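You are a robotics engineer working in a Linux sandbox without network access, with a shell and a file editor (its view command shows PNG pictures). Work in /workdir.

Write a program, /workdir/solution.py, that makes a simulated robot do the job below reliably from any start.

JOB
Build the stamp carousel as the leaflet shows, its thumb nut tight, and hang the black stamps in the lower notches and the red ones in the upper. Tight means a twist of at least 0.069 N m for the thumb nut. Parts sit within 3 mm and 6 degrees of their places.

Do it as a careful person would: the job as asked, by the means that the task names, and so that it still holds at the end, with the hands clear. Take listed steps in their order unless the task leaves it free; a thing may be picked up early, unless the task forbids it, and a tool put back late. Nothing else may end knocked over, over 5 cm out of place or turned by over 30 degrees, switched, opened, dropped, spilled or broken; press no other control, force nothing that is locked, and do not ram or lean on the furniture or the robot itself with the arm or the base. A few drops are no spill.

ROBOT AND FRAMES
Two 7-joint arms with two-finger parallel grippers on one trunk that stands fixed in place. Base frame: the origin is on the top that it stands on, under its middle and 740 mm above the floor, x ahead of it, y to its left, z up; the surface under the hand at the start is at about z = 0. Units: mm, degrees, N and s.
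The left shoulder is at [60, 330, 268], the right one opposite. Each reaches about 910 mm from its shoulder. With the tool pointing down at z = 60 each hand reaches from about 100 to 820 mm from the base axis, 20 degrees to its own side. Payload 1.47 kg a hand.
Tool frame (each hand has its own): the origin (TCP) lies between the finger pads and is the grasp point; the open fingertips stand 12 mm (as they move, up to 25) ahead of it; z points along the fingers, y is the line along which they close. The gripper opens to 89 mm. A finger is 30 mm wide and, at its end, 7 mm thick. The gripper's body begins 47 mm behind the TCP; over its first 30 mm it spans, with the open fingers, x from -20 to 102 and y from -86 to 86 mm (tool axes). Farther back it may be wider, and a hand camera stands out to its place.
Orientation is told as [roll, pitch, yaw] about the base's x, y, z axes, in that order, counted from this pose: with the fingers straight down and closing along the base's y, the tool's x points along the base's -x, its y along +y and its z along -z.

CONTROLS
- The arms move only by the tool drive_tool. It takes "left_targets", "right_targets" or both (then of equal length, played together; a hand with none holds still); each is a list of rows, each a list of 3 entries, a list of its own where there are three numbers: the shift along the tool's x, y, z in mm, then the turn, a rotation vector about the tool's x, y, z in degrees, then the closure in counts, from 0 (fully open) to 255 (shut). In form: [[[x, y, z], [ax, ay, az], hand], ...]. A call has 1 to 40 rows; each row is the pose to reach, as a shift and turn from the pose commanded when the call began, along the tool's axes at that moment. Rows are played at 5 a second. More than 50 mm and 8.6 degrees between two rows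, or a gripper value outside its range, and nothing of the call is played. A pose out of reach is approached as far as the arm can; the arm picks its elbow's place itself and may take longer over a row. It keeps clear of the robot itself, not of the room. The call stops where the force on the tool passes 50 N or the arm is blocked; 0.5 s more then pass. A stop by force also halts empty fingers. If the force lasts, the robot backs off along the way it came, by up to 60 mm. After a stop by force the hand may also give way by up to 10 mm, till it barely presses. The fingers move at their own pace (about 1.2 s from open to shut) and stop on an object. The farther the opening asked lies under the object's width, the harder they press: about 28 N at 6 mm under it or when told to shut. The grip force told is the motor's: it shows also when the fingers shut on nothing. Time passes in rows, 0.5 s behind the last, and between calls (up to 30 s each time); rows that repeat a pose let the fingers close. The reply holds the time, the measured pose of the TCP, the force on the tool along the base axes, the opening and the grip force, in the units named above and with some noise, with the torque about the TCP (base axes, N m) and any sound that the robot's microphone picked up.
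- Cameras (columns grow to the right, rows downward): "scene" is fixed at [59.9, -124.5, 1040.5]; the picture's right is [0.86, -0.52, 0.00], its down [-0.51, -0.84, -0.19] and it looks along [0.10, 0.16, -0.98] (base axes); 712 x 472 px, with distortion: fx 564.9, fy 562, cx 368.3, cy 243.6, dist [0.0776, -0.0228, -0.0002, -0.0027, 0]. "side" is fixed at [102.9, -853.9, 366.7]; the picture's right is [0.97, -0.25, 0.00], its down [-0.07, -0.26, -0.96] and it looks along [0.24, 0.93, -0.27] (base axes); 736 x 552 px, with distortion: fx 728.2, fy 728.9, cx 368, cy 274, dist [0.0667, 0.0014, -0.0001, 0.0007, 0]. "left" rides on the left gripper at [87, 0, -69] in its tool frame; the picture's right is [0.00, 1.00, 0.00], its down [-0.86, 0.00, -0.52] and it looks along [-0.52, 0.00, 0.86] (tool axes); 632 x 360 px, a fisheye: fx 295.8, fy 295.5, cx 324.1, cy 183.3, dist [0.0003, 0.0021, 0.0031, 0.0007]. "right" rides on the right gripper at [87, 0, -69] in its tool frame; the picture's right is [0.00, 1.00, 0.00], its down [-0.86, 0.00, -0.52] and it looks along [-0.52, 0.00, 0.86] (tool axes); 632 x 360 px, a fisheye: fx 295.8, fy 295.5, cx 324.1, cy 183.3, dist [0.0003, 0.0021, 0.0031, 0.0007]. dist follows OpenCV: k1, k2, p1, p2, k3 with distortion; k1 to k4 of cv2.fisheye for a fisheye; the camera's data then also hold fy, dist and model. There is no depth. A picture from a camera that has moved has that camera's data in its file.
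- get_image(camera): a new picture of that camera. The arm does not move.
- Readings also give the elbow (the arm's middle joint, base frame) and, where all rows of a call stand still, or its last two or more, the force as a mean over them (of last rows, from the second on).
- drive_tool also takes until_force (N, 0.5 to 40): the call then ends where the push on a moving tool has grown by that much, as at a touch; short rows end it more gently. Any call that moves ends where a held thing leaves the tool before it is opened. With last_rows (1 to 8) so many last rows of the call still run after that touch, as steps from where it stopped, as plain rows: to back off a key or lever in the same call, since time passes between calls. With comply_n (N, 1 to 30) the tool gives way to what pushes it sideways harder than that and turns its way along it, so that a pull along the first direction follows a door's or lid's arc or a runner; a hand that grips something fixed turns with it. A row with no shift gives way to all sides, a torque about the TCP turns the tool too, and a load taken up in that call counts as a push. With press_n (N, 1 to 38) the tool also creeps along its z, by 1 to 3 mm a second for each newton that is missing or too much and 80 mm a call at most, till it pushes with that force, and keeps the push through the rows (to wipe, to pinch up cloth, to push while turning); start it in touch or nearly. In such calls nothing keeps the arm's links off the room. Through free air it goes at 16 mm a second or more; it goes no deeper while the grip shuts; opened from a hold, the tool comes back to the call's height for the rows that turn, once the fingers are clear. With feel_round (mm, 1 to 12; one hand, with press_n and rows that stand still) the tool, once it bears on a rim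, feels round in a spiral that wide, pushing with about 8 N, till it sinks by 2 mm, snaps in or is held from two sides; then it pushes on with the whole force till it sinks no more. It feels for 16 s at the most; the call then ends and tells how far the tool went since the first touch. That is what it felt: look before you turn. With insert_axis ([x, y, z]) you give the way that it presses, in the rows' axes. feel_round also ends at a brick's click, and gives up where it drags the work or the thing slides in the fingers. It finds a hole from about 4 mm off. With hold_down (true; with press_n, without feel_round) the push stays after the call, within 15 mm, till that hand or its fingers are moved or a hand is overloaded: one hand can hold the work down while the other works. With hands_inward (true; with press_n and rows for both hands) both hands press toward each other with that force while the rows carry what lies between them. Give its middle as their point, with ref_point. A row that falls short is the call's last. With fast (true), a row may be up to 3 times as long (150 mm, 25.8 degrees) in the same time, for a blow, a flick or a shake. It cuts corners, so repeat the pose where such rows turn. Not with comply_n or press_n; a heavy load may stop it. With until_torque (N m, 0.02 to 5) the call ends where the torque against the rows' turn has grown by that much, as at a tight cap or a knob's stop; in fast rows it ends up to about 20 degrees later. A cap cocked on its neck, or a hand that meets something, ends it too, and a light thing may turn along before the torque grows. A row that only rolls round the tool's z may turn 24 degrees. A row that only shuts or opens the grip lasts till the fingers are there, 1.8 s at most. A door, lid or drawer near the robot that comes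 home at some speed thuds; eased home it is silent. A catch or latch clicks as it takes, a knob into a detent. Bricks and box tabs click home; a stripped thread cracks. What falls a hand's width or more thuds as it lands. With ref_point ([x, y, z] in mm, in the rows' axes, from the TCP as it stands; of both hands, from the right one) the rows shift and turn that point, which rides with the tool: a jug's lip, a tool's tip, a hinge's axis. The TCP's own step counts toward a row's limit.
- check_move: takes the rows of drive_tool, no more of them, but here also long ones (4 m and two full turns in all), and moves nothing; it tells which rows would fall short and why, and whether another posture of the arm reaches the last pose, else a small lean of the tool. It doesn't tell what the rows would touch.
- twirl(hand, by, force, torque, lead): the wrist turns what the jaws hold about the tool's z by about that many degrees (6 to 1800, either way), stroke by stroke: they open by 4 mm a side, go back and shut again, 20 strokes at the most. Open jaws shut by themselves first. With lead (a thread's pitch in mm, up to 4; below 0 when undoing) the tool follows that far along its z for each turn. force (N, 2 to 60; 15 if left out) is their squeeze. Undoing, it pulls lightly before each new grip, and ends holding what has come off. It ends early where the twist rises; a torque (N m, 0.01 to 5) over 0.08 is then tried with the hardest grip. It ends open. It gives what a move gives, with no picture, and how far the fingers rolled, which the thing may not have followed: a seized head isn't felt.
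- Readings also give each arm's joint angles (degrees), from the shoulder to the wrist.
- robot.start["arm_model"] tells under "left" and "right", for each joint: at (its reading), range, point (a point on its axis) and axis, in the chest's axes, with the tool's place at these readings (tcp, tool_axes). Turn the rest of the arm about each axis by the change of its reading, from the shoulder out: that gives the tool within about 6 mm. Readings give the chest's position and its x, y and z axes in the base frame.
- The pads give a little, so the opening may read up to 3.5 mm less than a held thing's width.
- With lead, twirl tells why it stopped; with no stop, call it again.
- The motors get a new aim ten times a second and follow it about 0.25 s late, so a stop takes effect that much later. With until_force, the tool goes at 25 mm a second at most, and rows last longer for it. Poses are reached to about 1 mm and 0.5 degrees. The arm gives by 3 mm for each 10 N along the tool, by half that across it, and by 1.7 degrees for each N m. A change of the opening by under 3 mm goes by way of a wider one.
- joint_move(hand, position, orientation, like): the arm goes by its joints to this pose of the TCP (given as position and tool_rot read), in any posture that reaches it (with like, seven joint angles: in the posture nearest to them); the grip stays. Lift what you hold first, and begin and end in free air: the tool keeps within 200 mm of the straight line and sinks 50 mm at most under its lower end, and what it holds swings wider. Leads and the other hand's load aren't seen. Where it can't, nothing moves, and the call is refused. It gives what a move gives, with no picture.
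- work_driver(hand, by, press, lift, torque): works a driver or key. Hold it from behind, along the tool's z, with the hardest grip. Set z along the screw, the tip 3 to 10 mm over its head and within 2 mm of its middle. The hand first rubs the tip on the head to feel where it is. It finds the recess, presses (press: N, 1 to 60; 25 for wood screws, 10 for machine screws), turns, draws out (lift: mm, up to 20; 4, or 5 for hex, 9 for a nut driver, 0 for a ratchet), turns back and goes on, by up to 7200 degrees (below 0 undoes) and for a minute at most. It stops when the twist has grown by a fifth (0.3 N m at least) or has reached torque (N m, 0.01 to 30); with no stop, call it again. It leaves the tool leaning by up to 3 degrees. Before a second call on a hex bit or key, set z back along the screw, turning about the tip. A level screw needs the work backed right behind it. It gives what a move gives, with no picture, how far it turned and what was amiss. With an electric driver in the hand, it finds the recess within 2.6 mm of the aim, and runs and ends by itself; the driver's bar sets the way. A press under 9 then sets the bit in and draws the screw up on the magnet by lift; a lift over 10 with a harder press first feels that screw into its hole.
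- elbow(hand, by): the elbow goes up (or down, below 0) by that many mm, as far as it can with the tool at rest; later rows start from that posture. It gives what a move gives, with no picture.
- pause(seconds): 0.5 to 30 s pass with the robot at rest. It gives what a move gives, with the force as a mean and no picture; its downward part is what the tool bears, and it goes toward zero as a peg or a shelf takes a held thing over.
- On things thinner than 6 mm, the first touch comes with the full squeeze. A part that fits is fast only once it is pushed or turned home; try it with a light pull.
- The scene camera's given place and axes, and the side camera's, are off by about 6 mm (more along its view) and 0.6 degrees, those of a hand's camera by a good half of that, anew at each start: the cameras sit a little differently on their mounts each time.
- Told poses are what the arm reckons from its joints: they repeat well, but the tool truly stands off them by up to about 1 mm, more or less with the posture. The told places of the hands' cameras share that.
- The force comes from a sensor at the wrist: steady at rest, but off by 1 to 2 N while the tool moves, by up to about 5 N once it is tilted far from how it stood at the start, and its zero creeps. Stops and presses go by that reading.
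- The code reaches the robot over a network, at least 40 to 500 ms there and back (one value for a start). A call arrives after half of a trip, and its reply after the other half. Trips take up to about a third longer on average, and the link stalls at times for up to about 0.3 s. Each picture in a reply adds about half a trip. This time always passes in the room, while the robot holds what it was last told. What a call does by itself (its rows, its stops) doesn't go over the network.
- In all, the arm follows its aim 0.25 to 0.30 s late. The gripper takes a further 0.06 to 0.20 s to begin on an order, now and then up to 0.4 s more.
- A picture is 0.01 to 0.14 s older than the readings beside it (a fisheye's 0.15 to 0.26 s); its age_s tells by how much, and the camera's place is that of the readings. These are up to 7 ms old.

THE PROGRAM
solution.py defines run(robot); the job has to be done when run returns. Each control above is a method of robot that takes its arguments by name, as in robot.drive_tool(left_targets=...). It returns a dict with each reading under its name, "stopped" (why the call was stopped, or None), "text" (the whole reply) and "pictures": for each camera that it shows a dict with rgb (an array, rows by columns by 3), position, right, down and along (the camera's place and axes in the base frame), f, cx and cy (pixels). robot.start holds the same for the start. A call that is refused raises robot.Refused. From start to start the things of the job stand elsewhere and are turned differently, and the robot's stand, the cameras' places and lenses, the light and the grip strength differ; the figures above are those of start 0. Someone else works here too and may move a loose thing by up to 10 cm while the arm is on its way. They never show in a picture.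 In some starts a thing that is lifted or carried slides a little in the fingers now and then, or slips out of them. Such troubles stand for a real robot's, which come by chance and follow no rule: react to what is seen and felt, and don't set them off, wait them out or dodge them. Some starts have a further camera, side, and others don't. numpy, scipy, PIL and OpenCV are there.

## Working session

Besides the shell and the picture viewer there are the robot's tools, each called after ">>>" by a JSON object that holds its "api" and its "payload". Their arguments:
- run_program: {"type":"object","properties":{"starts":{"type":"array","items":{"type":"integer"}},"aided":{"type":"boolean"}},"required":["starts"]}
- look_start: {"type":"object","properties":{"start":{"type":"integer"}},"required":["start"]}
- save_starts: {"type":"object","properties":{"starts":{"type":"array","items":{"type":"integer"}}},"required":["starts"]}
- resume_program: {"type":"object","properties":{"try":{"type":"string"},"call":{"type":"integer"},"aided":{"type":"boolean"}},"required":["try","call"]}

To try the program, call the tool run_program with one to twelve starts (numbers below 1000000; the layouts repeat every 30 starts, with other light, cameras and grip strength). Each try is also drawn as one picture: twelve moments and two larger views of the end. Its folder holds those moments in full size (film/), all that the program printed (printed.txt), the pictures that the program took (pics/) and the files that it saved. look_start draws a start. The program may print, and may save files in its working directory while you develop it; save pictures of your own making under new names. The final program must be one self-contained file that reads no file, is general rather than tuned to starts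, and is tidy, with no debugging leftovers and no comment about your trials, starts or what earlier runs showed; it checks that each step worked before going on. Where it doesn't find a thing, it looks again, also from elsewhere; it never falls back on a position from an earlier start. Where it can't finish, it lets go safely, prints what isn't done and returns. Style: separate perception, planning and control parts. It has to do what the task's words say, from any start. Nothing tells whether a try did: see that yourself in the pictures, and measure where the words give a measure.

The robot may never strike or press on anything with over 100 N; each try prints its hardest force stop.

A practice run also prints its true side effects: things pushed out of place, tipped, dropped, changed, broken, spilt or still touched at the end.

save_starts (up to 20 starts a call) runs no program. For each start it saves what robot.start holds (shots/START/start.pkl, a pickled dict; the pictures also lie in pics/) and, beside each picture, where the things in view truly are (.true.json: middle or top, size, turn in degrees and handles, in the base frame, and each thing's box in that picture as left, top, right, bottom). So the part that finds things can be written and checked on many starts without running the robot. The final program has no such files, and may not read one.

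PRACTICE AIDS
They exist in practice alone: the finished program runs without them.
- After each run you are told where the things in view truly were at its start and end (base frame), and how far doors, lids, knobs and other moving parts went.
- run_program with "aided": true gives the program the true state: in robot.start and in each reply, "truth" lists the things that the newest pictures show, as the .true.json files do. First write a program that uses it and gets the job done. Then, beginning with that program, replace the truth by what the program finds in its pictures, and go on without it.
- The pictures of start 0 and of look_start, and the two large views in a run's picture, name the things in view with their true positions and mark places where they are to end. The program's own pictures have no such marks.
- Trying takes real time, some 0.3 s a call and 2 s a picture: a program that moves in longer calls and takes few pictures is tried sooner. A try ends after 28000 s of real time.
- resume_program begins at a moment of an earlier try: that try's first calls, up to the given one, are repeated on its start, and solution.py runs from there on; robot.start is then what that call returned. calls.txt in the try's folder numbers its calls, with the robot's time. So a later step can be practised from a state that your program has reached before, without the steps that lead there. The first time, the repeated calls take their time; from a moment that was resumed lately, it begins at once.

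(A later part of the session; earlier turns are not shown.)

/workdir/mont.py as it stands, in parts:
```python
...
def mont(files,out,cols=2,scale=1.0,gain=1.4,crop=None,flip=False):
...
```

```bash
cd /workdir && ls
```

```text
cam0.py
fit0.py
k1.py
kin0.py
lib0.py
mont.py
pics
runs
shots
solution.py
start0
tmp
```

```bash
cd /workdir && cat tmp/exp_truth.py
```

```text
import numpy as np, pickle, time
from scipy.spatial.transform import Rotation as Rot
R0=np.diag([-1.,1.,-1.])
def rpy2R(r): return Rot.from_euler('xyz',r,degrees=True).as_matrix()@R0
def tool(az,tilt=0.):
    return Rot.from_euler('z',az,degrees=True).as_matrix()@Rot.from_euler('y',-tilt,degrees=True).as_matrix()@R0
def counts(gap): return int(np.clip(round((88.8-gap)/0.349),0,255))
LOG=[]
class Arm:
    def __init__(s,robot,side,az=0,tilt=0,gap=89):
        s.r=robot; s.side=side; s.grip=counts(gap); s.last=robot.start; s.az=az; s.tilt=tilt; s.sync()
    def meas(s,rep=None):
        rep=rep or s.last
        return np.array(rep[s.side+'_position'],float), rpy2R(rep[s.side+'_tool_rot'])
    def sync(s): s.p,s.R=s.meas()
    def go(s,*ways,gap=None,step=40,astep=8,hold=0,**kw):
        if gap is not None: s.grip=counts(gap)
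        cur=np.r_[s.p,s.az,s.tilt]; pts=[]
        for w in ways or [cur]:
            w=np.r_[w,cur[len(w):]]; d=w-cur
            n=max(1,int(np.ceil(max(np.linalg.norm(d[:3])/step,np.hypot(d[3],d[4])/astep))))
            pts+=[cur+d*k/n for k in range(1,n+1)]; cur=w
        pts+=[cur]*hold
        while pts:
            part,pts=pts[:40],pts[40:]
            rows=[[(s.R.T@(c[:3]-s.p)).tolist(),Rot.from_matrix(s.R.T@tool(c[3],c[4])).as_rotvec(degrees=True).tolist(),s.grip] for c in part]
            rep=s.r.drive_tool(**{s.side+'_targets':rows},**kw); s.last=rep
            c=part[-1]; s.p,s.az,s.tilt=c[:3],c[3],c[4]; s.R=tool(c[3],c[4])
            s.show(rep)
            if rep['stopped'] or 'out of reach' in rep['text']: s.sync(); break
        return rep
    def show(s,rep):
        mp,mR=s.meas(rep); LOG.append({k:v for k,v in rep.items() if k!='pictures'})
        f=lambda v,n=1:','.join(f'{x:.{n}f}' for x in v)
        print(s.side[0],rep['time_s'],f(s.p,0),f([s.az,s.tilt],0),'e',f(mp-s.p),'a',f(Rot.from_matrix(mR@s.R.T).as_rotvec(degrees=True)),'F',f(rep[s.side+'_contact_force']),'T',f(rep[s.side+'_torque'],2),'g',rep[s.side+'_finger_gap'],rep[s.side+'_grip_force'],'q',f(rep[s.side+'_joint angles'],0),'STOP' if rep['stopped'] else '')
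        ex=[l for l in rep['text'].split('\n') if not l.startswith(('time_s','left_','right_','chest','left joints','right joints'))]
        if ex: print('   >>',[e[:260] for e in ex if 'changed by as much' not in e])
def at(G,g,az,tilt):
    return [*(np.array(G,float)-tool(az,tilt)@np.array([g[0],0,g[1]])),az,tilt]
def pic(robot,*cams,show=None):
    for c in cams:
        r=robot.get_image(camera=c)
        if show and 'truth' in r:
            print('   truth',c,[(t['name'][:9],t['centre'],t['yaw'],t['tilt']) for t in r['truth'] if any(k in t['name'] for k in show)])
    return r
def R2rpy(R): return Rot.from_matrix(R@R0).as_euler('xyz',degrees=True).tolist()
def jm(A,w,like):
    R=tool(w[3],w[4]); rep=A.r.joint_move(hand=A.side,position=list(map(float,w[:3])),orientation=R2rpy(R),like=like)
    A.last=rep; A.p=np.array(w[:3],float); A.az,A.tilt=w[3:]; A.R=R; A.show(rep); return rep
def check(A,*ways):
    rows=[[(A.R.T@(np.array(c[:3])-A.p)).tolist(),Rot.from_matrix(A.R.T@tool(c[3],c[4])).as_rotvec(degrees=True).tolist(),A.grip] for c in ways]
    r=A.r.check_move(**{A.side+'_targets':rows}); print('check',np.round(ways[-1]),r['text'][:330]); return r
def check(A,*ways):
    rows=[[(A.R.T@(np.array(c[:3])-A.p)).tolist(),Rot.from_matrix(A.R.T@tool(c[3],c[4])).as_rotvec(degrees=True).tolist(),A.grip] for c in ways]
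    r=A.r.check_move(**{A.side+'_targets':rows}); t=r['text']
    for a,b in (('hand would fall short',''),('the arm would meet',''),('degrees','d'),('no clear posture reaches the last pose from here','NOPOST'),('about the base axes',''),('it does with the tool turned by','ok if')): t=t.replace(a,b)
    print(np.round(ways[-1]).astype(int).tolist(),t[:170]); return r
class Kin:
    def __init__(s,m,side,chest=(0,0,268)):
        s.side=side
        s.q0=np.array(m['at']); s.pt=np.array(m['point'])+chest; s.ax=np.array(m['axis']); s.ax/=np.linalg.norm(s.ax,axis=1)[:,None]
        s.tcp=np.array(m['tcp'])+chest; s.R=np.array(m['tool_axes']).T; s.rng=np.array(m['range'])
    def fk(s,q):
        R=np.eye(3); t=np.zeros(3); P=[];A=[]
        Rs=Rot.from_rotvec(s.ax*np.radians(q-s.q0)[:,None]).as_matrix()
        for i in range(7):
            P.append(R@s.pt[i]+t); A.append(R@s.ax[i])
            t=t+R@(s.pt[i]-Rs[i]@s.pt[i]); R=R@Rs[i]
        return R@s.tcp+t,R@s.R,np.array(P),np.array(A)
    def posture(s,w):
        p=np.array(w[:3],float); R=tool(w[3],w[4]); sg=1 if s.side=='left' else -1
        d=p-R[:,2]*200-s.pt[0]; j1=-sg*np.degrees(np.arctan2(d[1],d[0]))
        j7=sg*(w[3]-180*sg)+j1
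        q=np.array([j1,0,0,110,0,70,j7]); free=[0,1,3,4,5,6]
        for _ in range(60):
            fp,fR,P,A=s.fk(q); e=np.r_[(p-fp)/200,Rot.from_matrix(R@fR.T).as_rotvec()]
            if np.linalg.norm(e)<1e-3: break
            J=np.vstack([np.cross(A,fp-P).T/200,A.T])[:,free]
            q[free]+=np.degrees(J.T@np.linalg.solve(J@J.T+1e-3*np.eye(6),e)).clip(-12,12)
        return q,np.linalg.norm(e)*200
TR={}
def u(a): return np.array([np.cos(np.radians(a)),np.sin(np.radians(a))])
class Quit(Exception): pass
def run(robot):
    import sys; sys.stdout=open('log.txt','w',buffering=1)
    try: job(robot)
    except Quit as e: print('QUIT',e)
    finally: pickle.dump(TR,open('truth.pkl','wb'))
def job(robot):
    S=robot.start; t0=time.time()
    A={s:Arm(robot,s,0,0,88) for s in ('left','right')}; K={s:Kin(S['arm_model'][s],s) for s in A}
    W=[dict(t) for t in S['truth']]
    def look(H,tag,cam=None):
        r=robot.get_image(camera=cam or H.side); TR[len(TR)]=dict(tag=tag,cam=cam or H.side,truth=r['truth'],last={k:v for k,v in H.last.items() if k not in('pictures','truth')}); return r['truth']
    def find(T,name,xy,rad=130,zmax=400):
        c=[t for t in T if name in t['name'] and t['centre'][2]<zmax and np.linalg.norm(np.array(t['centre'][:2])-xy[:2])<rad]
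        return min(c,key=lambda t:np.linalg.norm(np.array(t['centre'][:2])-xy[:2])) if c else None
    def goto(H,w):
        try: jm(H,w,K[H.side].posture(w)[0].tolist())
        except robot.Refused as e: print('refused',e); H.go(w)
    def must(rep):
        if rep['stopped'] or 'out of reach' in rep['text']: print('!!!',rep['stopped']); return False
        return True
    L,R=A['left'],A['right']
    def park(H,far=0):
        s=1 if H is L else -1
        H.go([*H.p[:2],max(H.p[2],340)]); goto(H,[370,s*867,350,s*120,0]); (goto(H,[-200,780,380,240,0]) if s>0 and far else 0)
    park(R); L.go([*L.p[:2],340]); goto(L,[400,330,350,120,0]); park(L)
    T=look(L,'start','scene'); ft=find(T,'foot',np.array([300,0])); C=np.array(ft['centre'][:2],float); yaw=ft['yaw']+90
    B=lambda x,y:C+u(yaw)*x+u(yaw+90)*y
    goto(R,[400,-330,350,-120,0])
    for k,(c,az) in enumerate([((0,-215),-180),((0,80),-200),((0,80),-120),((0,80),-40)]):
        w=[*(B(*c)+u(az)*10),290,az,-10]
        (goto(R,w) if k<2 else R.go(w)); look(R,'survey')
    park(R); goto(L,[400,330,350,120,0])
    for k,az in enumerate((110,190,270)):
        w=[*(B(0,150)+u(az)*10),290,az,-10]
        (goto(L,w) if k<1 else L.go(w)); look(L,'survey')
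    def inhand(H,name,tag):
        T=look(H,tag); p,Rm=H.meas(); t=find([t for t in T if abs(t['centre'][2]-p[2])<70],name,p,60)
        if t: print('   INHAND',tag,name,np.round(Rm.T@(np.array(t['centre'])-p),1),t['tilt'],round(t['yaw']-H.az)%360,H.last[H.side+'_finger_gap'])
        else: print('   INHAND',tag,name,'GONE')
        return t
    def lost(H,name):
        look(H,'lost'); T=look(H,'lost','scene'); print('   LOST',[(t['name'][:9],t['centre'],t['tilt']) for t in T if name in t['name']])
    def grab(H,name,xy,az,tilt,g,z,gap0,gap1,top):
        goto(H,[*xy,320,az,min(tilt,10)])
        for k in range(3):
            H.go([*(xy+u(az)*10),top+110,az,min(tilt,10)],gap=gap0); t=find(look(H,'pre '+name),name,xy,zmax=70)
            if t is None: t=find(look(H,'pre '+name,'scene'),name,xy,zmax=70)
            if t is None: raise Quit('no '+name)
            d=np.linalg.norm(t['centre'][:2]-xy); xy=np.array(t['centre'][:2],float)
            if d>4: print('   MOVED (look)',name,t,d); continue
            H.go(at([*xy,z+70],g,az,tilt)); must(H.go(at([*xy,z],g,az,tilt),step=20,until_force=5))
            t=find(look(H,'at '+name),name,xy,zmax=70)
            if t is None or np.linalg.norm(t['centre'][:2]-xy)>3:
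                print('   MOVED (grasp)',name,t); H.go([*H.p[:2],top+110]); continue
            break
        H.go(gap=gap1,hold=3); inhand(H,name,'closed')
        if not must(H.go(at([*xy,z+40],g,az,tilt),step=15)): lost(H,name); return None
        inhand(H,name,'lifted'); return xy
    def onpost(H,name,g,az,tilt,gz,seat,gap0):
        if not must(H.go([*H.p[:2],at([0,0,222+gz],g,az,tilt)[2]+15],at([*C,222+gz],g,az,tilt))): lost(H,name); raise Quit('lost')
        t=inhand(H,name,'hover')
        if t is None: lost(H,name); raise Quit('lost')
        H.go([*(H.p[:2]+np.where(abs(C-t['centre'][:2])>1.5,C-t['centre'][:2],0)),H.p[2]])
        for k in range(3):
            rep=H.go([*H.p[:2],at([0,0,seat+gz-4],g,az,tilt)[2]],step=10,until_force=4)
            zb=H.p[2]-at([0,0,gz],g,az,tilt)[2]; print('   bottom at',round(zb,1),'seat',seat,rep['stopped'])
            if zb<seat+9: break
            rep=H.go(hold=2,press_n=4,feel_round=2.5,insert_axis=(H.R.T@[0,0,-1]).tolist()); H.sync()
        inhand(H,name,'seated')
    def release(H,gap0):
        H.go(gap=gap0,hold=2); H.go([*(H.p-H.R[:,2]*60)],step=20); look(H,'released'); H.go([*H.p[:2],340])
    for name,xy,az,az1,tilt,g,z,gap1,top,seat in [('sleeve',B(90,105),255,240,40,(-2,12),55,11,73,26),('large',B(35,245),240,240,35,(9.6,20.8),20,17,26,91),('sleeve',B(-95,305),150,260,40,(-2,12),55,11,73,109),('small',B(-70,130),270,270,5,(0,18),21,17,26,174)]:
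        L.go([*(C+u(az1)*10),290,az1,0],gap=60); t=find(look(L,'foot'),'foot',C); C=np.array(t['centre'][:2],float)
        if grab(L,name,xy,az,tilt,g,z,45,gap1,top) is None: raise Quit('lost')
        onpost(L,name,g,az1,tilt,z-8,seat,45); release(L,45)
    park(L,1); goto(R,[400,-330,350,-120,0]); R.go([*C,330,-120,0]); look(R,'foot')
    if grab(R,'nut',B(-95,235),-215,0,(0,18),36,52,24,43) is None: raise Quit('lost')
    onpost(R,'nut',(0,18),-10,0,28,200,50)
    z=R.p[2]; turned=0; tight=False
    R.show=lambda r:print('   screw',r['time_s'],R.az,np.round(r['right_position'],1),r['right_contact_force'],r['right_torque'],r['right_finger_gap'],np.round(r['right_joint angles']),r['stopped'])
    def stroke(by,dz,step,**kw):
        n=int(np.ceil(abs(by)/step)); rows=[[[0,0,dz*k/n],[0,0,by*k/n],R.grip] for k in range(1,n+1)]
        rep=robot.drive_tool(right_targets=rows,**kw); R.last=rep; R.az-=by; R.p=R.p-[0,0,dz]; R.R=tool(R.az,0)
        if rep['stopped']:
            R.sync(); R.az+=(rep['right_tool_rot'][2]-R.az+180)%360-180
        R.show(rep); return rep
    R.go([*R.p[:2],R.p[2]-.5])
    for k in range(14):
        rep=stroke(240,1.25*240/360,20,until_torque=0.05)
        if rep['stopped']: break
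        R.go(gap=44,hold=1); stroke(-240,0,24); R.go(gap=24,hold=2)
    for k in range(8):
        rep=R.go(hold=3)
        if abs(rep['right_torque'][2])>0.13: break
        stroke(5,0,5)
    del R.show
    R.go(gap=50,hold=2); R.go([*R.p[:2],340]); T=look(R,'screwed'); print([(t['name'][:5],t['centre'],t['yaw']) for t in T if 'stamp' not in t['name']])
    yl=(find(T,'large',C)['yaw']+90+30)%60-30; ys=(find(T,'small',C)['yaw']+45)%90-45; C=np.array(find(T,'foot',C)['centre'][:2],float)
    g=(3,18)
    for name,xy,az0,az1,r,zp in [('black',B(75,-125),-210,-210+yl,68.5,95),('black',B(-75,-125),-180,30+yl,68.5,95),('black',B(0,-185),-150,-30+yl,68.5,95),('black',B(75,-245),-150,-150+yl,68.5,95),('black',B(-75,-245),-150,-90+yl,68.5,95),('red',B(0,-125),-240,-270+ys,37,178),('black',B(0,-305),-150,-270+yl,68.5,95),('red',B(-75,-185),-180,-180+ys,37,178),('red',B(0,-245),-150,-90+ys,37,178),('red',B(-75,-305),-150,ys,37,178)]:
        xy=grab(R,name,xy,az0,15,g,66,45,17,74)
        if xy is None: R.go([*R.p[:2],320],gap=45); continue
        rep=R.go(at([*xy,300],g,az0,15),at([*(C-u(az1)*(r+45)),300],g,az1,15),at([*(C-u(az1)*(r+45)),zp+18],g,az1,15),at([*(C-u(az1)*(r+30)),zp+17],g,az1,15))
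        if not must(rep) or inhand(R,name,'hover') is None: lost(R,name); R.go([*R.p[:2],320],gap=45); continue
        rep=R.go(at([*(C-u(az1)*(r-2)),zp+16],g,az1,15),step=4,until_force=2.5); inhand(R,name,'in')
        R.go([*(R.p[:2]-u(az1)*.5),R.p[2]-5],step=1.5,until_force=2)
        R.go(gap=40,hold=2); R.go([*(R.p-R.R[:,2]*40)],step=15); look(R,'hung'); R.go([*(R.p[:2]-u(az1)*30),320])
    for az in (-30,-150,-270): R.go([*(C+u(az)*0),330,az,0],gap=88); look(R,'end')
    print('real',time.time()-t0)
```

```bash
cd /workdir && cat cam0.py && cat fit0.py && cat mont.py
```

```text
import numpy as np, cv2, json
from PIL import Image
from scipy.spatial.transform import Rotation as Rot
class Cam:
    def __init__(s,d,corr=None):
        s.d=d; s.rgb=d.get('rgb'); s.p=np.array(d['position'],float)
        A=np.array([d['right'],d['down'],d['along']],float).T
        U,_,V=np.linalg.svd(A); s.A=U@V
        if corr is not None:
            s.p=s.p+s.A@np.array(corr[:3]); s.A=s.A@Rot.from_rotvec(np.radians(corr[3:6])).as_matrix()
        s.f=np.array([d['f'],d.get('fy',d['f'])]); s.c=np.array([d['cx'],d['cy']]); s.k=np.array(d.get('dist',[0]*5),float); s.fish=d.get('model')=='fisheye'
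    def proj(s,P):
        q=(np.asarray(P,float)-s.p)@s.A
        if s.fish:
            r=np.hypot(q[...,0],q[...,1])+1e-9; t=np.arctan2(r,q[...,2]); t2=t*t; k=s.k
            td=t*(1+t2*(k[0]+t2*(k[1]+t2*(k[2]+t2*k[3]))))
            u=q[...,:2]*(td/r)[...,None]
        else:
            x=q[...,0]/q[...,2]; y=q[...,1]/q[...,2]; r2=x*x+y*y; k1,k2,p1,p2,k3=s.k
            g=1+r2*(k1+r2*(k2+r2*k3))
            u=np.stack([x*g+2*p1*x*y+p2*(r2+2*x*x),y*g+p1*(r2+2*y*y)+2*p2*x*y],-1)
        return u*s.f+s.c
    def warp(s,P):
        uv=s.proj(P).astype(np.float32)
        return cv2.remap(s.rgb,uv[...,0],uv[...,1],cv2.INTER_CUBIC)
    def ortho(s,c,half,z,res):
        g=np.arange(-half,half+1e-6,res); Y,X=np.meshgrid(c[1]-g,c[0]-g)
        return s.warp(np.stack([X,Y,np.full_like(X,z)],-1))
    def elev(s,c,half,z0,z1,res):
        d=np.array(c[:2])-s.p[:2]; d/=np.linalg.norm(d); t=np.array([d[1],-d[0],0])
        a=np.arange(-half,half+1e-6,res); z=np.arange(z1,z0-1e-6,-res)
        P=np.array([c[0],c[1],0])+a[None,:,None]*t+z[:,None,None]*np.array([0,0,1.])
        return s.warp(P)
def load(f):
    d=json.load(open(f[:-4]+'.json')); d['rgb']=np.array(Image.open(f).convert('RGB')); return d
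from cam0 import *
from scipy.ndimage import map_coordinates
from scipy.optimize import least_squares
import glob
def disc_outline(R,n,rin,hw=5.5,mw=8.5,ch=5.0):
    "points & outward normals; notch 0 along +x"
    P=[];N=[]
    def seg(a,b,k):
        a=np.array(a);b=np.array(b);t=(np.arange(k)+1)/(k+1); d=(b-a)/np.linalg.norm(b-a)
        for s in t: P.append(a+s*(b-a)); N.append([d[1],-d[0]])
    rm=np.sqrt(R*R-mw*mw)
    seg((rm-ch,-hw),(rin,-hw),4); seg((rin,-hw),(rin,hw),3); seg((rin,hw),(rm-ch,hw),4)
    a0=np.arcsin(mw/R)+0.03
    for a in np.linspace(a0,2*np.pi/n-a0,16): P.append([R*np.cos(a),R*np.sin(a)]); N.append([np.cos(a),np.sin(a)])
    P=np.array(P)@[1,1j];N=np.array(N)@[1,1j]
    e=np.exp(2j*np.pi*np.arange(n)/n)[:,None]
    return (e*P).ravel(),(e*N).ravel()
def ring(R,k=60):
    e=np.exp(2j*np.pi*np.arange(k)/k); return R*e,e
def place(PN,x,y,z,yaw):
    e=np.exp(1j*np.radians(yaw)); P=PN[0]*e+x+1j*y; N=PN[1]*e
    return np.stack([P.real,P.imag,np.full(len(P),z)],-1),np.stack([N.real,N.imag,0*N.real],-1)
def imnorm(c,P,N):
    T=np.stack([-N[:,1],N[:,0],0*N[:,0]],-1); u=c.proj(P); t=c.proj(P+T*.1)-u; o=c.proj(P+N*.1)-u
    n=np.stack([t[:,1],-t[:,0]],-1); n/=np.linalg.norm(n,axis=1)[:,None]
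    return u,n*np.sign((n*o).sum(1))[:,None]
def search(img,u,n,w,sign):
    t=np.arange(-w-1,w+1.01,.5); q=u[:,None]+t[None,:,None]*n[:,None]
    v=map_coordinates(img,[q[...,1],q[...,0]],order=1,cval=np.nan)
    g=sign*(v[:,4:]-v[:,:-4]); t=t[2:-2]; ok=~np.isnan(g).any(1); g=np.nan_to_num(g)
    k=np.clip(g.argmax(1),1,len(t)-2); i=np.arange(len(u))
    a,b,c=g[i,k-1],g[i,k],g[i,k+1]
    off=t[k]+.5*np.clip(.5*(a-c)/np.minimum(a-2*b+c,-1e-6),-1,1)
    return u+off[:,None]*n,b*ok
if __name__=='__main__':
    Pd='runs/004_start0/pics/'
    D=[load(Pd+f'{k:03d}_left.png') for k in (6,9,11,16,18,23,30,33)]
    def model(x):
        L=disc_outline(x[12],6,x[13],x[14]); S=disc_outline(x[15],4,x[16],x[14])
        return [(*place(L,x[6],x[7],x[17],x[8]),-1),(*place(S,x[9],x[10],x[17],x[11]),-1),
          (*place(ring(x[18],16),x[6],x[7],x[19],0),1),(*place(ring(x[18],16),x[9],x[10],x[19],0),1)]
    x=np.array([0,0,0,0,0,0,294,230,93,195,110,93,83,63,5.5,51.5,32,11,5.5,26,0.])
    for w in (8,5,3,2,2):
        obs=[]
        for d in D:
            c=Cam(d,x[:6]); img=cv2.GaussianBlur(d['rgb'][...,2].astype(np.float32),(0,0),.6); o=[]
            for P,N,s in model(x):
                u,n=imnorm(c,P,N); tg,st=search(img,u,n,w,s); o.append((tg,n,st>12))
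            obs.append(o)
        def res(x,split=False):
            r=[]
            M=model(x)
            for d,o in zip(D,obs):
                c=Cam(d,x[:6]); r.append(np.concatenate([(((c.proj(P)-tg)*n).sum(1)-s*x[20])[ok] for (P,N,s),(tg,n,ok) in zip(M,o)]))
            return r if split else np.concatenate(r)
        x=least_squares(res,x,loss='cauchy',f_scale=.4).x
        print(np.round(x,2),[round(float(np.median(abs(r))),2) for r in res(x,True) if len(r)])
    np.save('tmp/corr0.npy',x[:6])
import sys, numpy as np, cv2
from PIL import Image
def mont(files,out,cols=2,scale=1.0,gain=1.4,crop=None,flip=False):
    ims=[]
    for f in files:
        im=np.array(Image.open(f).convert('RGB')) if isinstance(f,str) else f
        if crop: im=im[crop[1]:crop[3],crop[0]:crop[2]]
        if flip: im=im[::-1,::-1]
        im=cv2.resize(im,None,fx=scale,fy=scale,interpolation=cv2.INTER_CUBIC if scale>1 else cv2.INTER_AREA)
        im=np.clip(im*float(gain),0,255).astype(np.uint8)
        if isinstance(f,str): cv2.putText(im,f.split('/')[-1][:-4],(3,14),0,0.5,(255,255,0),1)
        ims.append(im)
    h=max(i.shape[0] for i in ims); w=max(i.shape[1] for i in ims)
    rows=(len(ims)+cols-1)//cols
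    M=np.zeros((rows*h,cols*w,3),np.uint8)
    for k,im in enumerate(ims): M[k//cols*h:k//cols*h+im.shape[0],k%cols*w:k%cols*w+im.shape[1]]=im
    Image.fromarray(M).save(out)
```

```bash
cd /workdir && cat > ds.py <<'EOF'
import pickle,glob,json,numpy as np
from PIL import Image
def load(f):
    d=json.load(open(f[:-4]+'.json')); d['rgb']=np.array(Image.open(f).convert('RGB')); return d
def run(folder):
    T=pickle.load(open(folder+'/truth.pkl','rb'))
    fs=[f for f in sorted(glob.glob(folder+'/pics/*.png')) if not f.split('/')[-1].startswith('000_')]
    out=[]
    for i,f in enumerate(fs):
        if i in T: out.append(dict(T[i],file=f))
    return out
FOLDERS=sorted(glob.glob('runs/022_start*'),key=lambda s:int(s.split('start')[1]))
EOF
python -c "
import ds
r=ds.run(ds.FOLDERS[0]); print(ds.FOLDERS)
print([(i,e['tag'],e['cam'][0]) for i,e in enumerate(r)][:70])
print(r[0]['truth'])
d=ds.load(r[1]['file']); d.pop('rgb'); print(d)
from mont import mont
mont([e['file'] for e in r[:8]],'tmp/m.png',cols=3,scale=0.9,gain=1.2)
"
```

```text
['runs/022_start1', 'runs/022_start5', 'runs/022_start6', 'runs/022_start7', 'runs/022_start8', 'runs/022_start9', 'runs/022_start10', 'runs/022_start11', 'runs/022_start12', 'runs/022_start13', 'runs/022_start22', 'runs/022_start29']
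[(0, 'start', 's'), (1, 'survey', 'r'), (2, 'survey', 'r'), (3, 'survey', 'r'), (4, 'survey', 'r'), (5, 'survey', 'l'), (6, 'survey', 'l'), (7, 'survey', 'l'), (8, 'foot', 'l'), (9, 'pre sleeve', 'l'), (10, 'at sleeve', 'l'), (11, 'closed', 'l'), (12, 'lifted', 'l'), (13, 'hover', 'l'), (14, 'seated', 'l'), (15, 'released', 'l'), (16, 'foot', 'l'), (17, 'pre large', 'l'), (18, 'at large', 'l'), (19, 'closed', 'l'), (20, 'lifted', 'l'), (21, 'hover', 'l'), (22, 'seated', 'l'), (23, 'released', 'l'), (24, 'foot', 'l'), (25, 'pre sleeve', 'l'), (26, 'at sleeve', 'l'), (27, 'closed', 'l'), (28, 'lifted', 'l'), (29, 'hover', 'l'), (30, 'seated', 'l'), (31, 'released', 'l'), (32, 'foot', 'l'), (33, 'pre small', 'l'), (34, 'at small', 'l'), (35, 'closed', 'l'), (36, 'lifted', 'l'), (37, 'hover', 'l'), (38, 'seated', 'l'), (39, 'released', 'l'), (40, 'foot', 'r'), (41, 'pre nut', 'r'), (42, 'at nut', 'r'), (43, 'closed', 'r'), (44, 'lifted', 'r'), (45, 'hover', 'r'), (46, 'seated', 'r'), (47, 'screwed', 'r'), (48, 'pre black', 'r'), (49, 'at black', 'r'), (50, 'closed', 'r'), (51, 'lifted', 'r'), (52, 'hover', 'r'), (53, 'in', 'r'), (54, 'hung', 'r'), (55, 'pre black', 'r'), (56, 'at black', 'r'), (57, 'closed', 'r'), (58, 'lifted', 'r'), (59, 'hover', 'r'), (60, 'in', 'r'), (61, 'hung', 'r'), (62, 'pre black', 'r'), (63, 'at black', 'r'), (64, 'closed', 'r'), (65, 'lifted', 'r'), (66, 'hover', 'r'), (67, 'in', 'r'), (68, 'hung', 'r'), (69, 'pre black', 'r')]
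[{'name': 'carousel foot', 'centre': [298.0, -14.0, 107.0], 'size': [128.0, 128.0, 198.0], 'yaw': -91.0, 'tilt': 0, 'foot_top_z': [8.0, 207.0]}, {'name': 'spacer sleeve', 'centre': [389.0, 90.0, 41.0], 'size': [18.0, 18.0, 65.0], 'yaw': -91.0, 'tilt': 0, 'foot_top_z': [8.0, 73.0]}, {'name': 'large notched disc', 'centre': [336.0, 231.0, 17.0], 'size': [165.0, 166.0, 18.0], 'yaw': -91.0, 'tilt': 0, 'foot_top_z': [8.0, 26.0]}, {'name': 'black rubber stamp', 'centre': [221.0, -138.0, 41.0], 'size': [36.0, 36.0, 66.0], 'yaw': -91.0, 'tilt': 0, 'foot_top_z': [8.0, 74.0]}, {'name': 'black rubber stamp', 'centre': [219.0, -258.0, 41.0], 'size': [36.0, 36.0, 66.0], 'yaw': -91.0, 'tilt': 0, 'foot_top_z': [8.0, 74.0]}, {'name': 'black rubber stamp', 'centre': [295.0, -199.0, 41.0], 'size': [36.0, 36.0, 66.0], 'yaw': -91.0, 'tilt': 0, 'foot_top_z': [8.0, 74.0]}, {'name': 'black rubber stamp', 'centre': [293.0, -319.0, 41.0], 'size': [36.0, 36.0, 66.0], 'yaw': -91.0, 'tilt': 0, 'foot_top_z': [8.0, 74.0]}, {'name': 'black rubber stamp', 'centre': [371.0, -140.0, 41.0], 'size': [36.0, 36.0, 66.0], 'yaw': -91.0, 'tilt': 0, 'foot_top_z': [8.0, 74.0]}, {'name': 'black rubber stamp', 'centre': [369.0, -260.0, 41.0], 'size': [36.0, 36.0, 66.0], 'yaw': -91.0, 'tilt': 0, 'foot_top_z': [8.0, 74.0]}, {'name': 'spacer sleeve', 'centre': [207.0, 293.0, 41.0], 'size': [18.0, 18.0, 65.0], 'yaw': -91.0, 'tilt': 0, 'foot_top_z': [8.0, 73.0]}, {'name': 'small notched disc', 'centre': [229.0, 117.0, 17.0], 'size': [101.0, 101.0, 18.0], 'yaw': -91.0, 'tilt': 0, 'foot_top_z': [8.0, 26.0]}, {'name': 'red rubber stamp', 'centre': [220.0, -198.0, 41.0], 'size': [26.0, 26.0, 66.0], 'yaw': -91.0, 'tilt': 0, 'foot_top_z': [8.0, 74.0]}, {'name': 'red rubber stamp', 'centre': [218.0, -318.0, 41.0], 'size': [26.0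, 26.0, 66.0], 'yaw': -91.0, 'tilt': 0, 'foot_top_z': [8.0, 74.0]}, {'name': 'red rubber stamp', 'centre': [296.0, -139.0, 41.0], 'size': [26.0, 26.0, 66.0], 'yaw': -91.0, 'tilt': 0, 'foot_top_z': [8.0, 74.0]}, {'name': 'red rubber stamp', 'centre': [294.0, -259.0, 41.0], 'size': [26.0, 26.0, 66.0], 'yaw': -91.0, 'tilt': 0, 'foot_top_z': [8.0, 74.0]}, {'name': 'thumb nut', 'centre': [206.0, 223.0, 26.0], 'size': [32.0, 32.0, 35.0], 'yaw': -91.0, 'tilt': 0, 'foot_top_z': [8.0, 43.0]}]
{'position': [356.3, -230.0, 373.6], 'right': [0.0015, -1.0, 0.0022], 'down': [-0.9331, -0.0006, 0.3594], 'along': [-0.3594, -0.0025, -0.9331], 'f': 295.8, 'cx': 324.1, 'cy': 183.3, 'fy': 295.5, 'dist': [0.0003, 0.0021, 0.0031, 0.0007], 'model': 'fisheye', 'age_s': 0.223}
```

View /workdir/tmp/m.png

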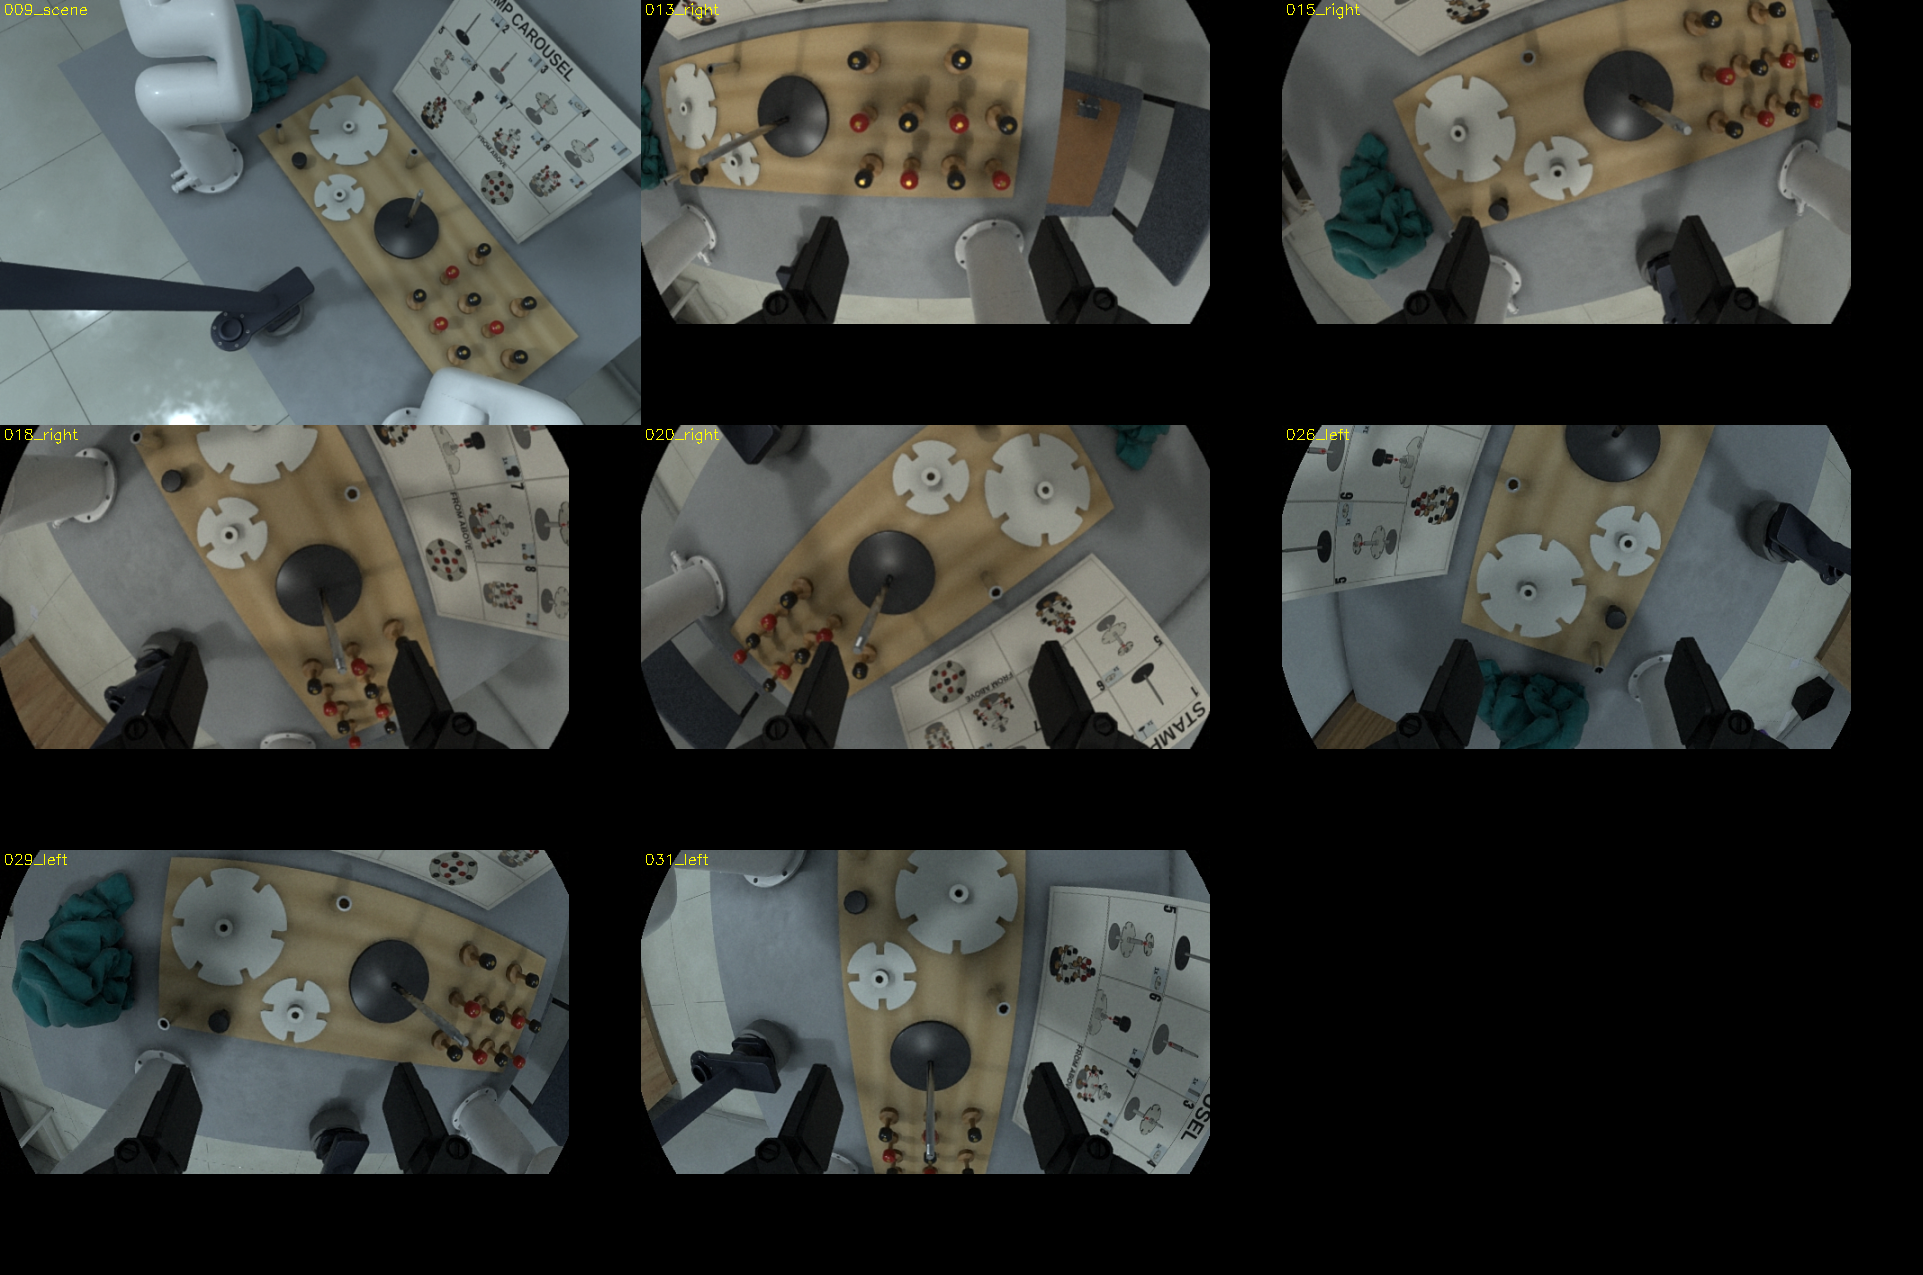

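```bash
cd /workdir && python -c "
import ds
r=ds.run(ds.FOLDERS[2])
from mont import mont
mont([r[i]['file'] for i in (9,10,12,13,14,15,17,18,20,21,22,23)],'tmp/m.png',cols=3,scale=1.0,gain=1.3)
mont([r[i]['file'] for i in (34,37,38,41,42,45,47,49,52,53,54,len(r)-1)],'tmp/m2.png',cols=3,scale=1.0,gain=1.3)
"
```

```text
(no output)
```

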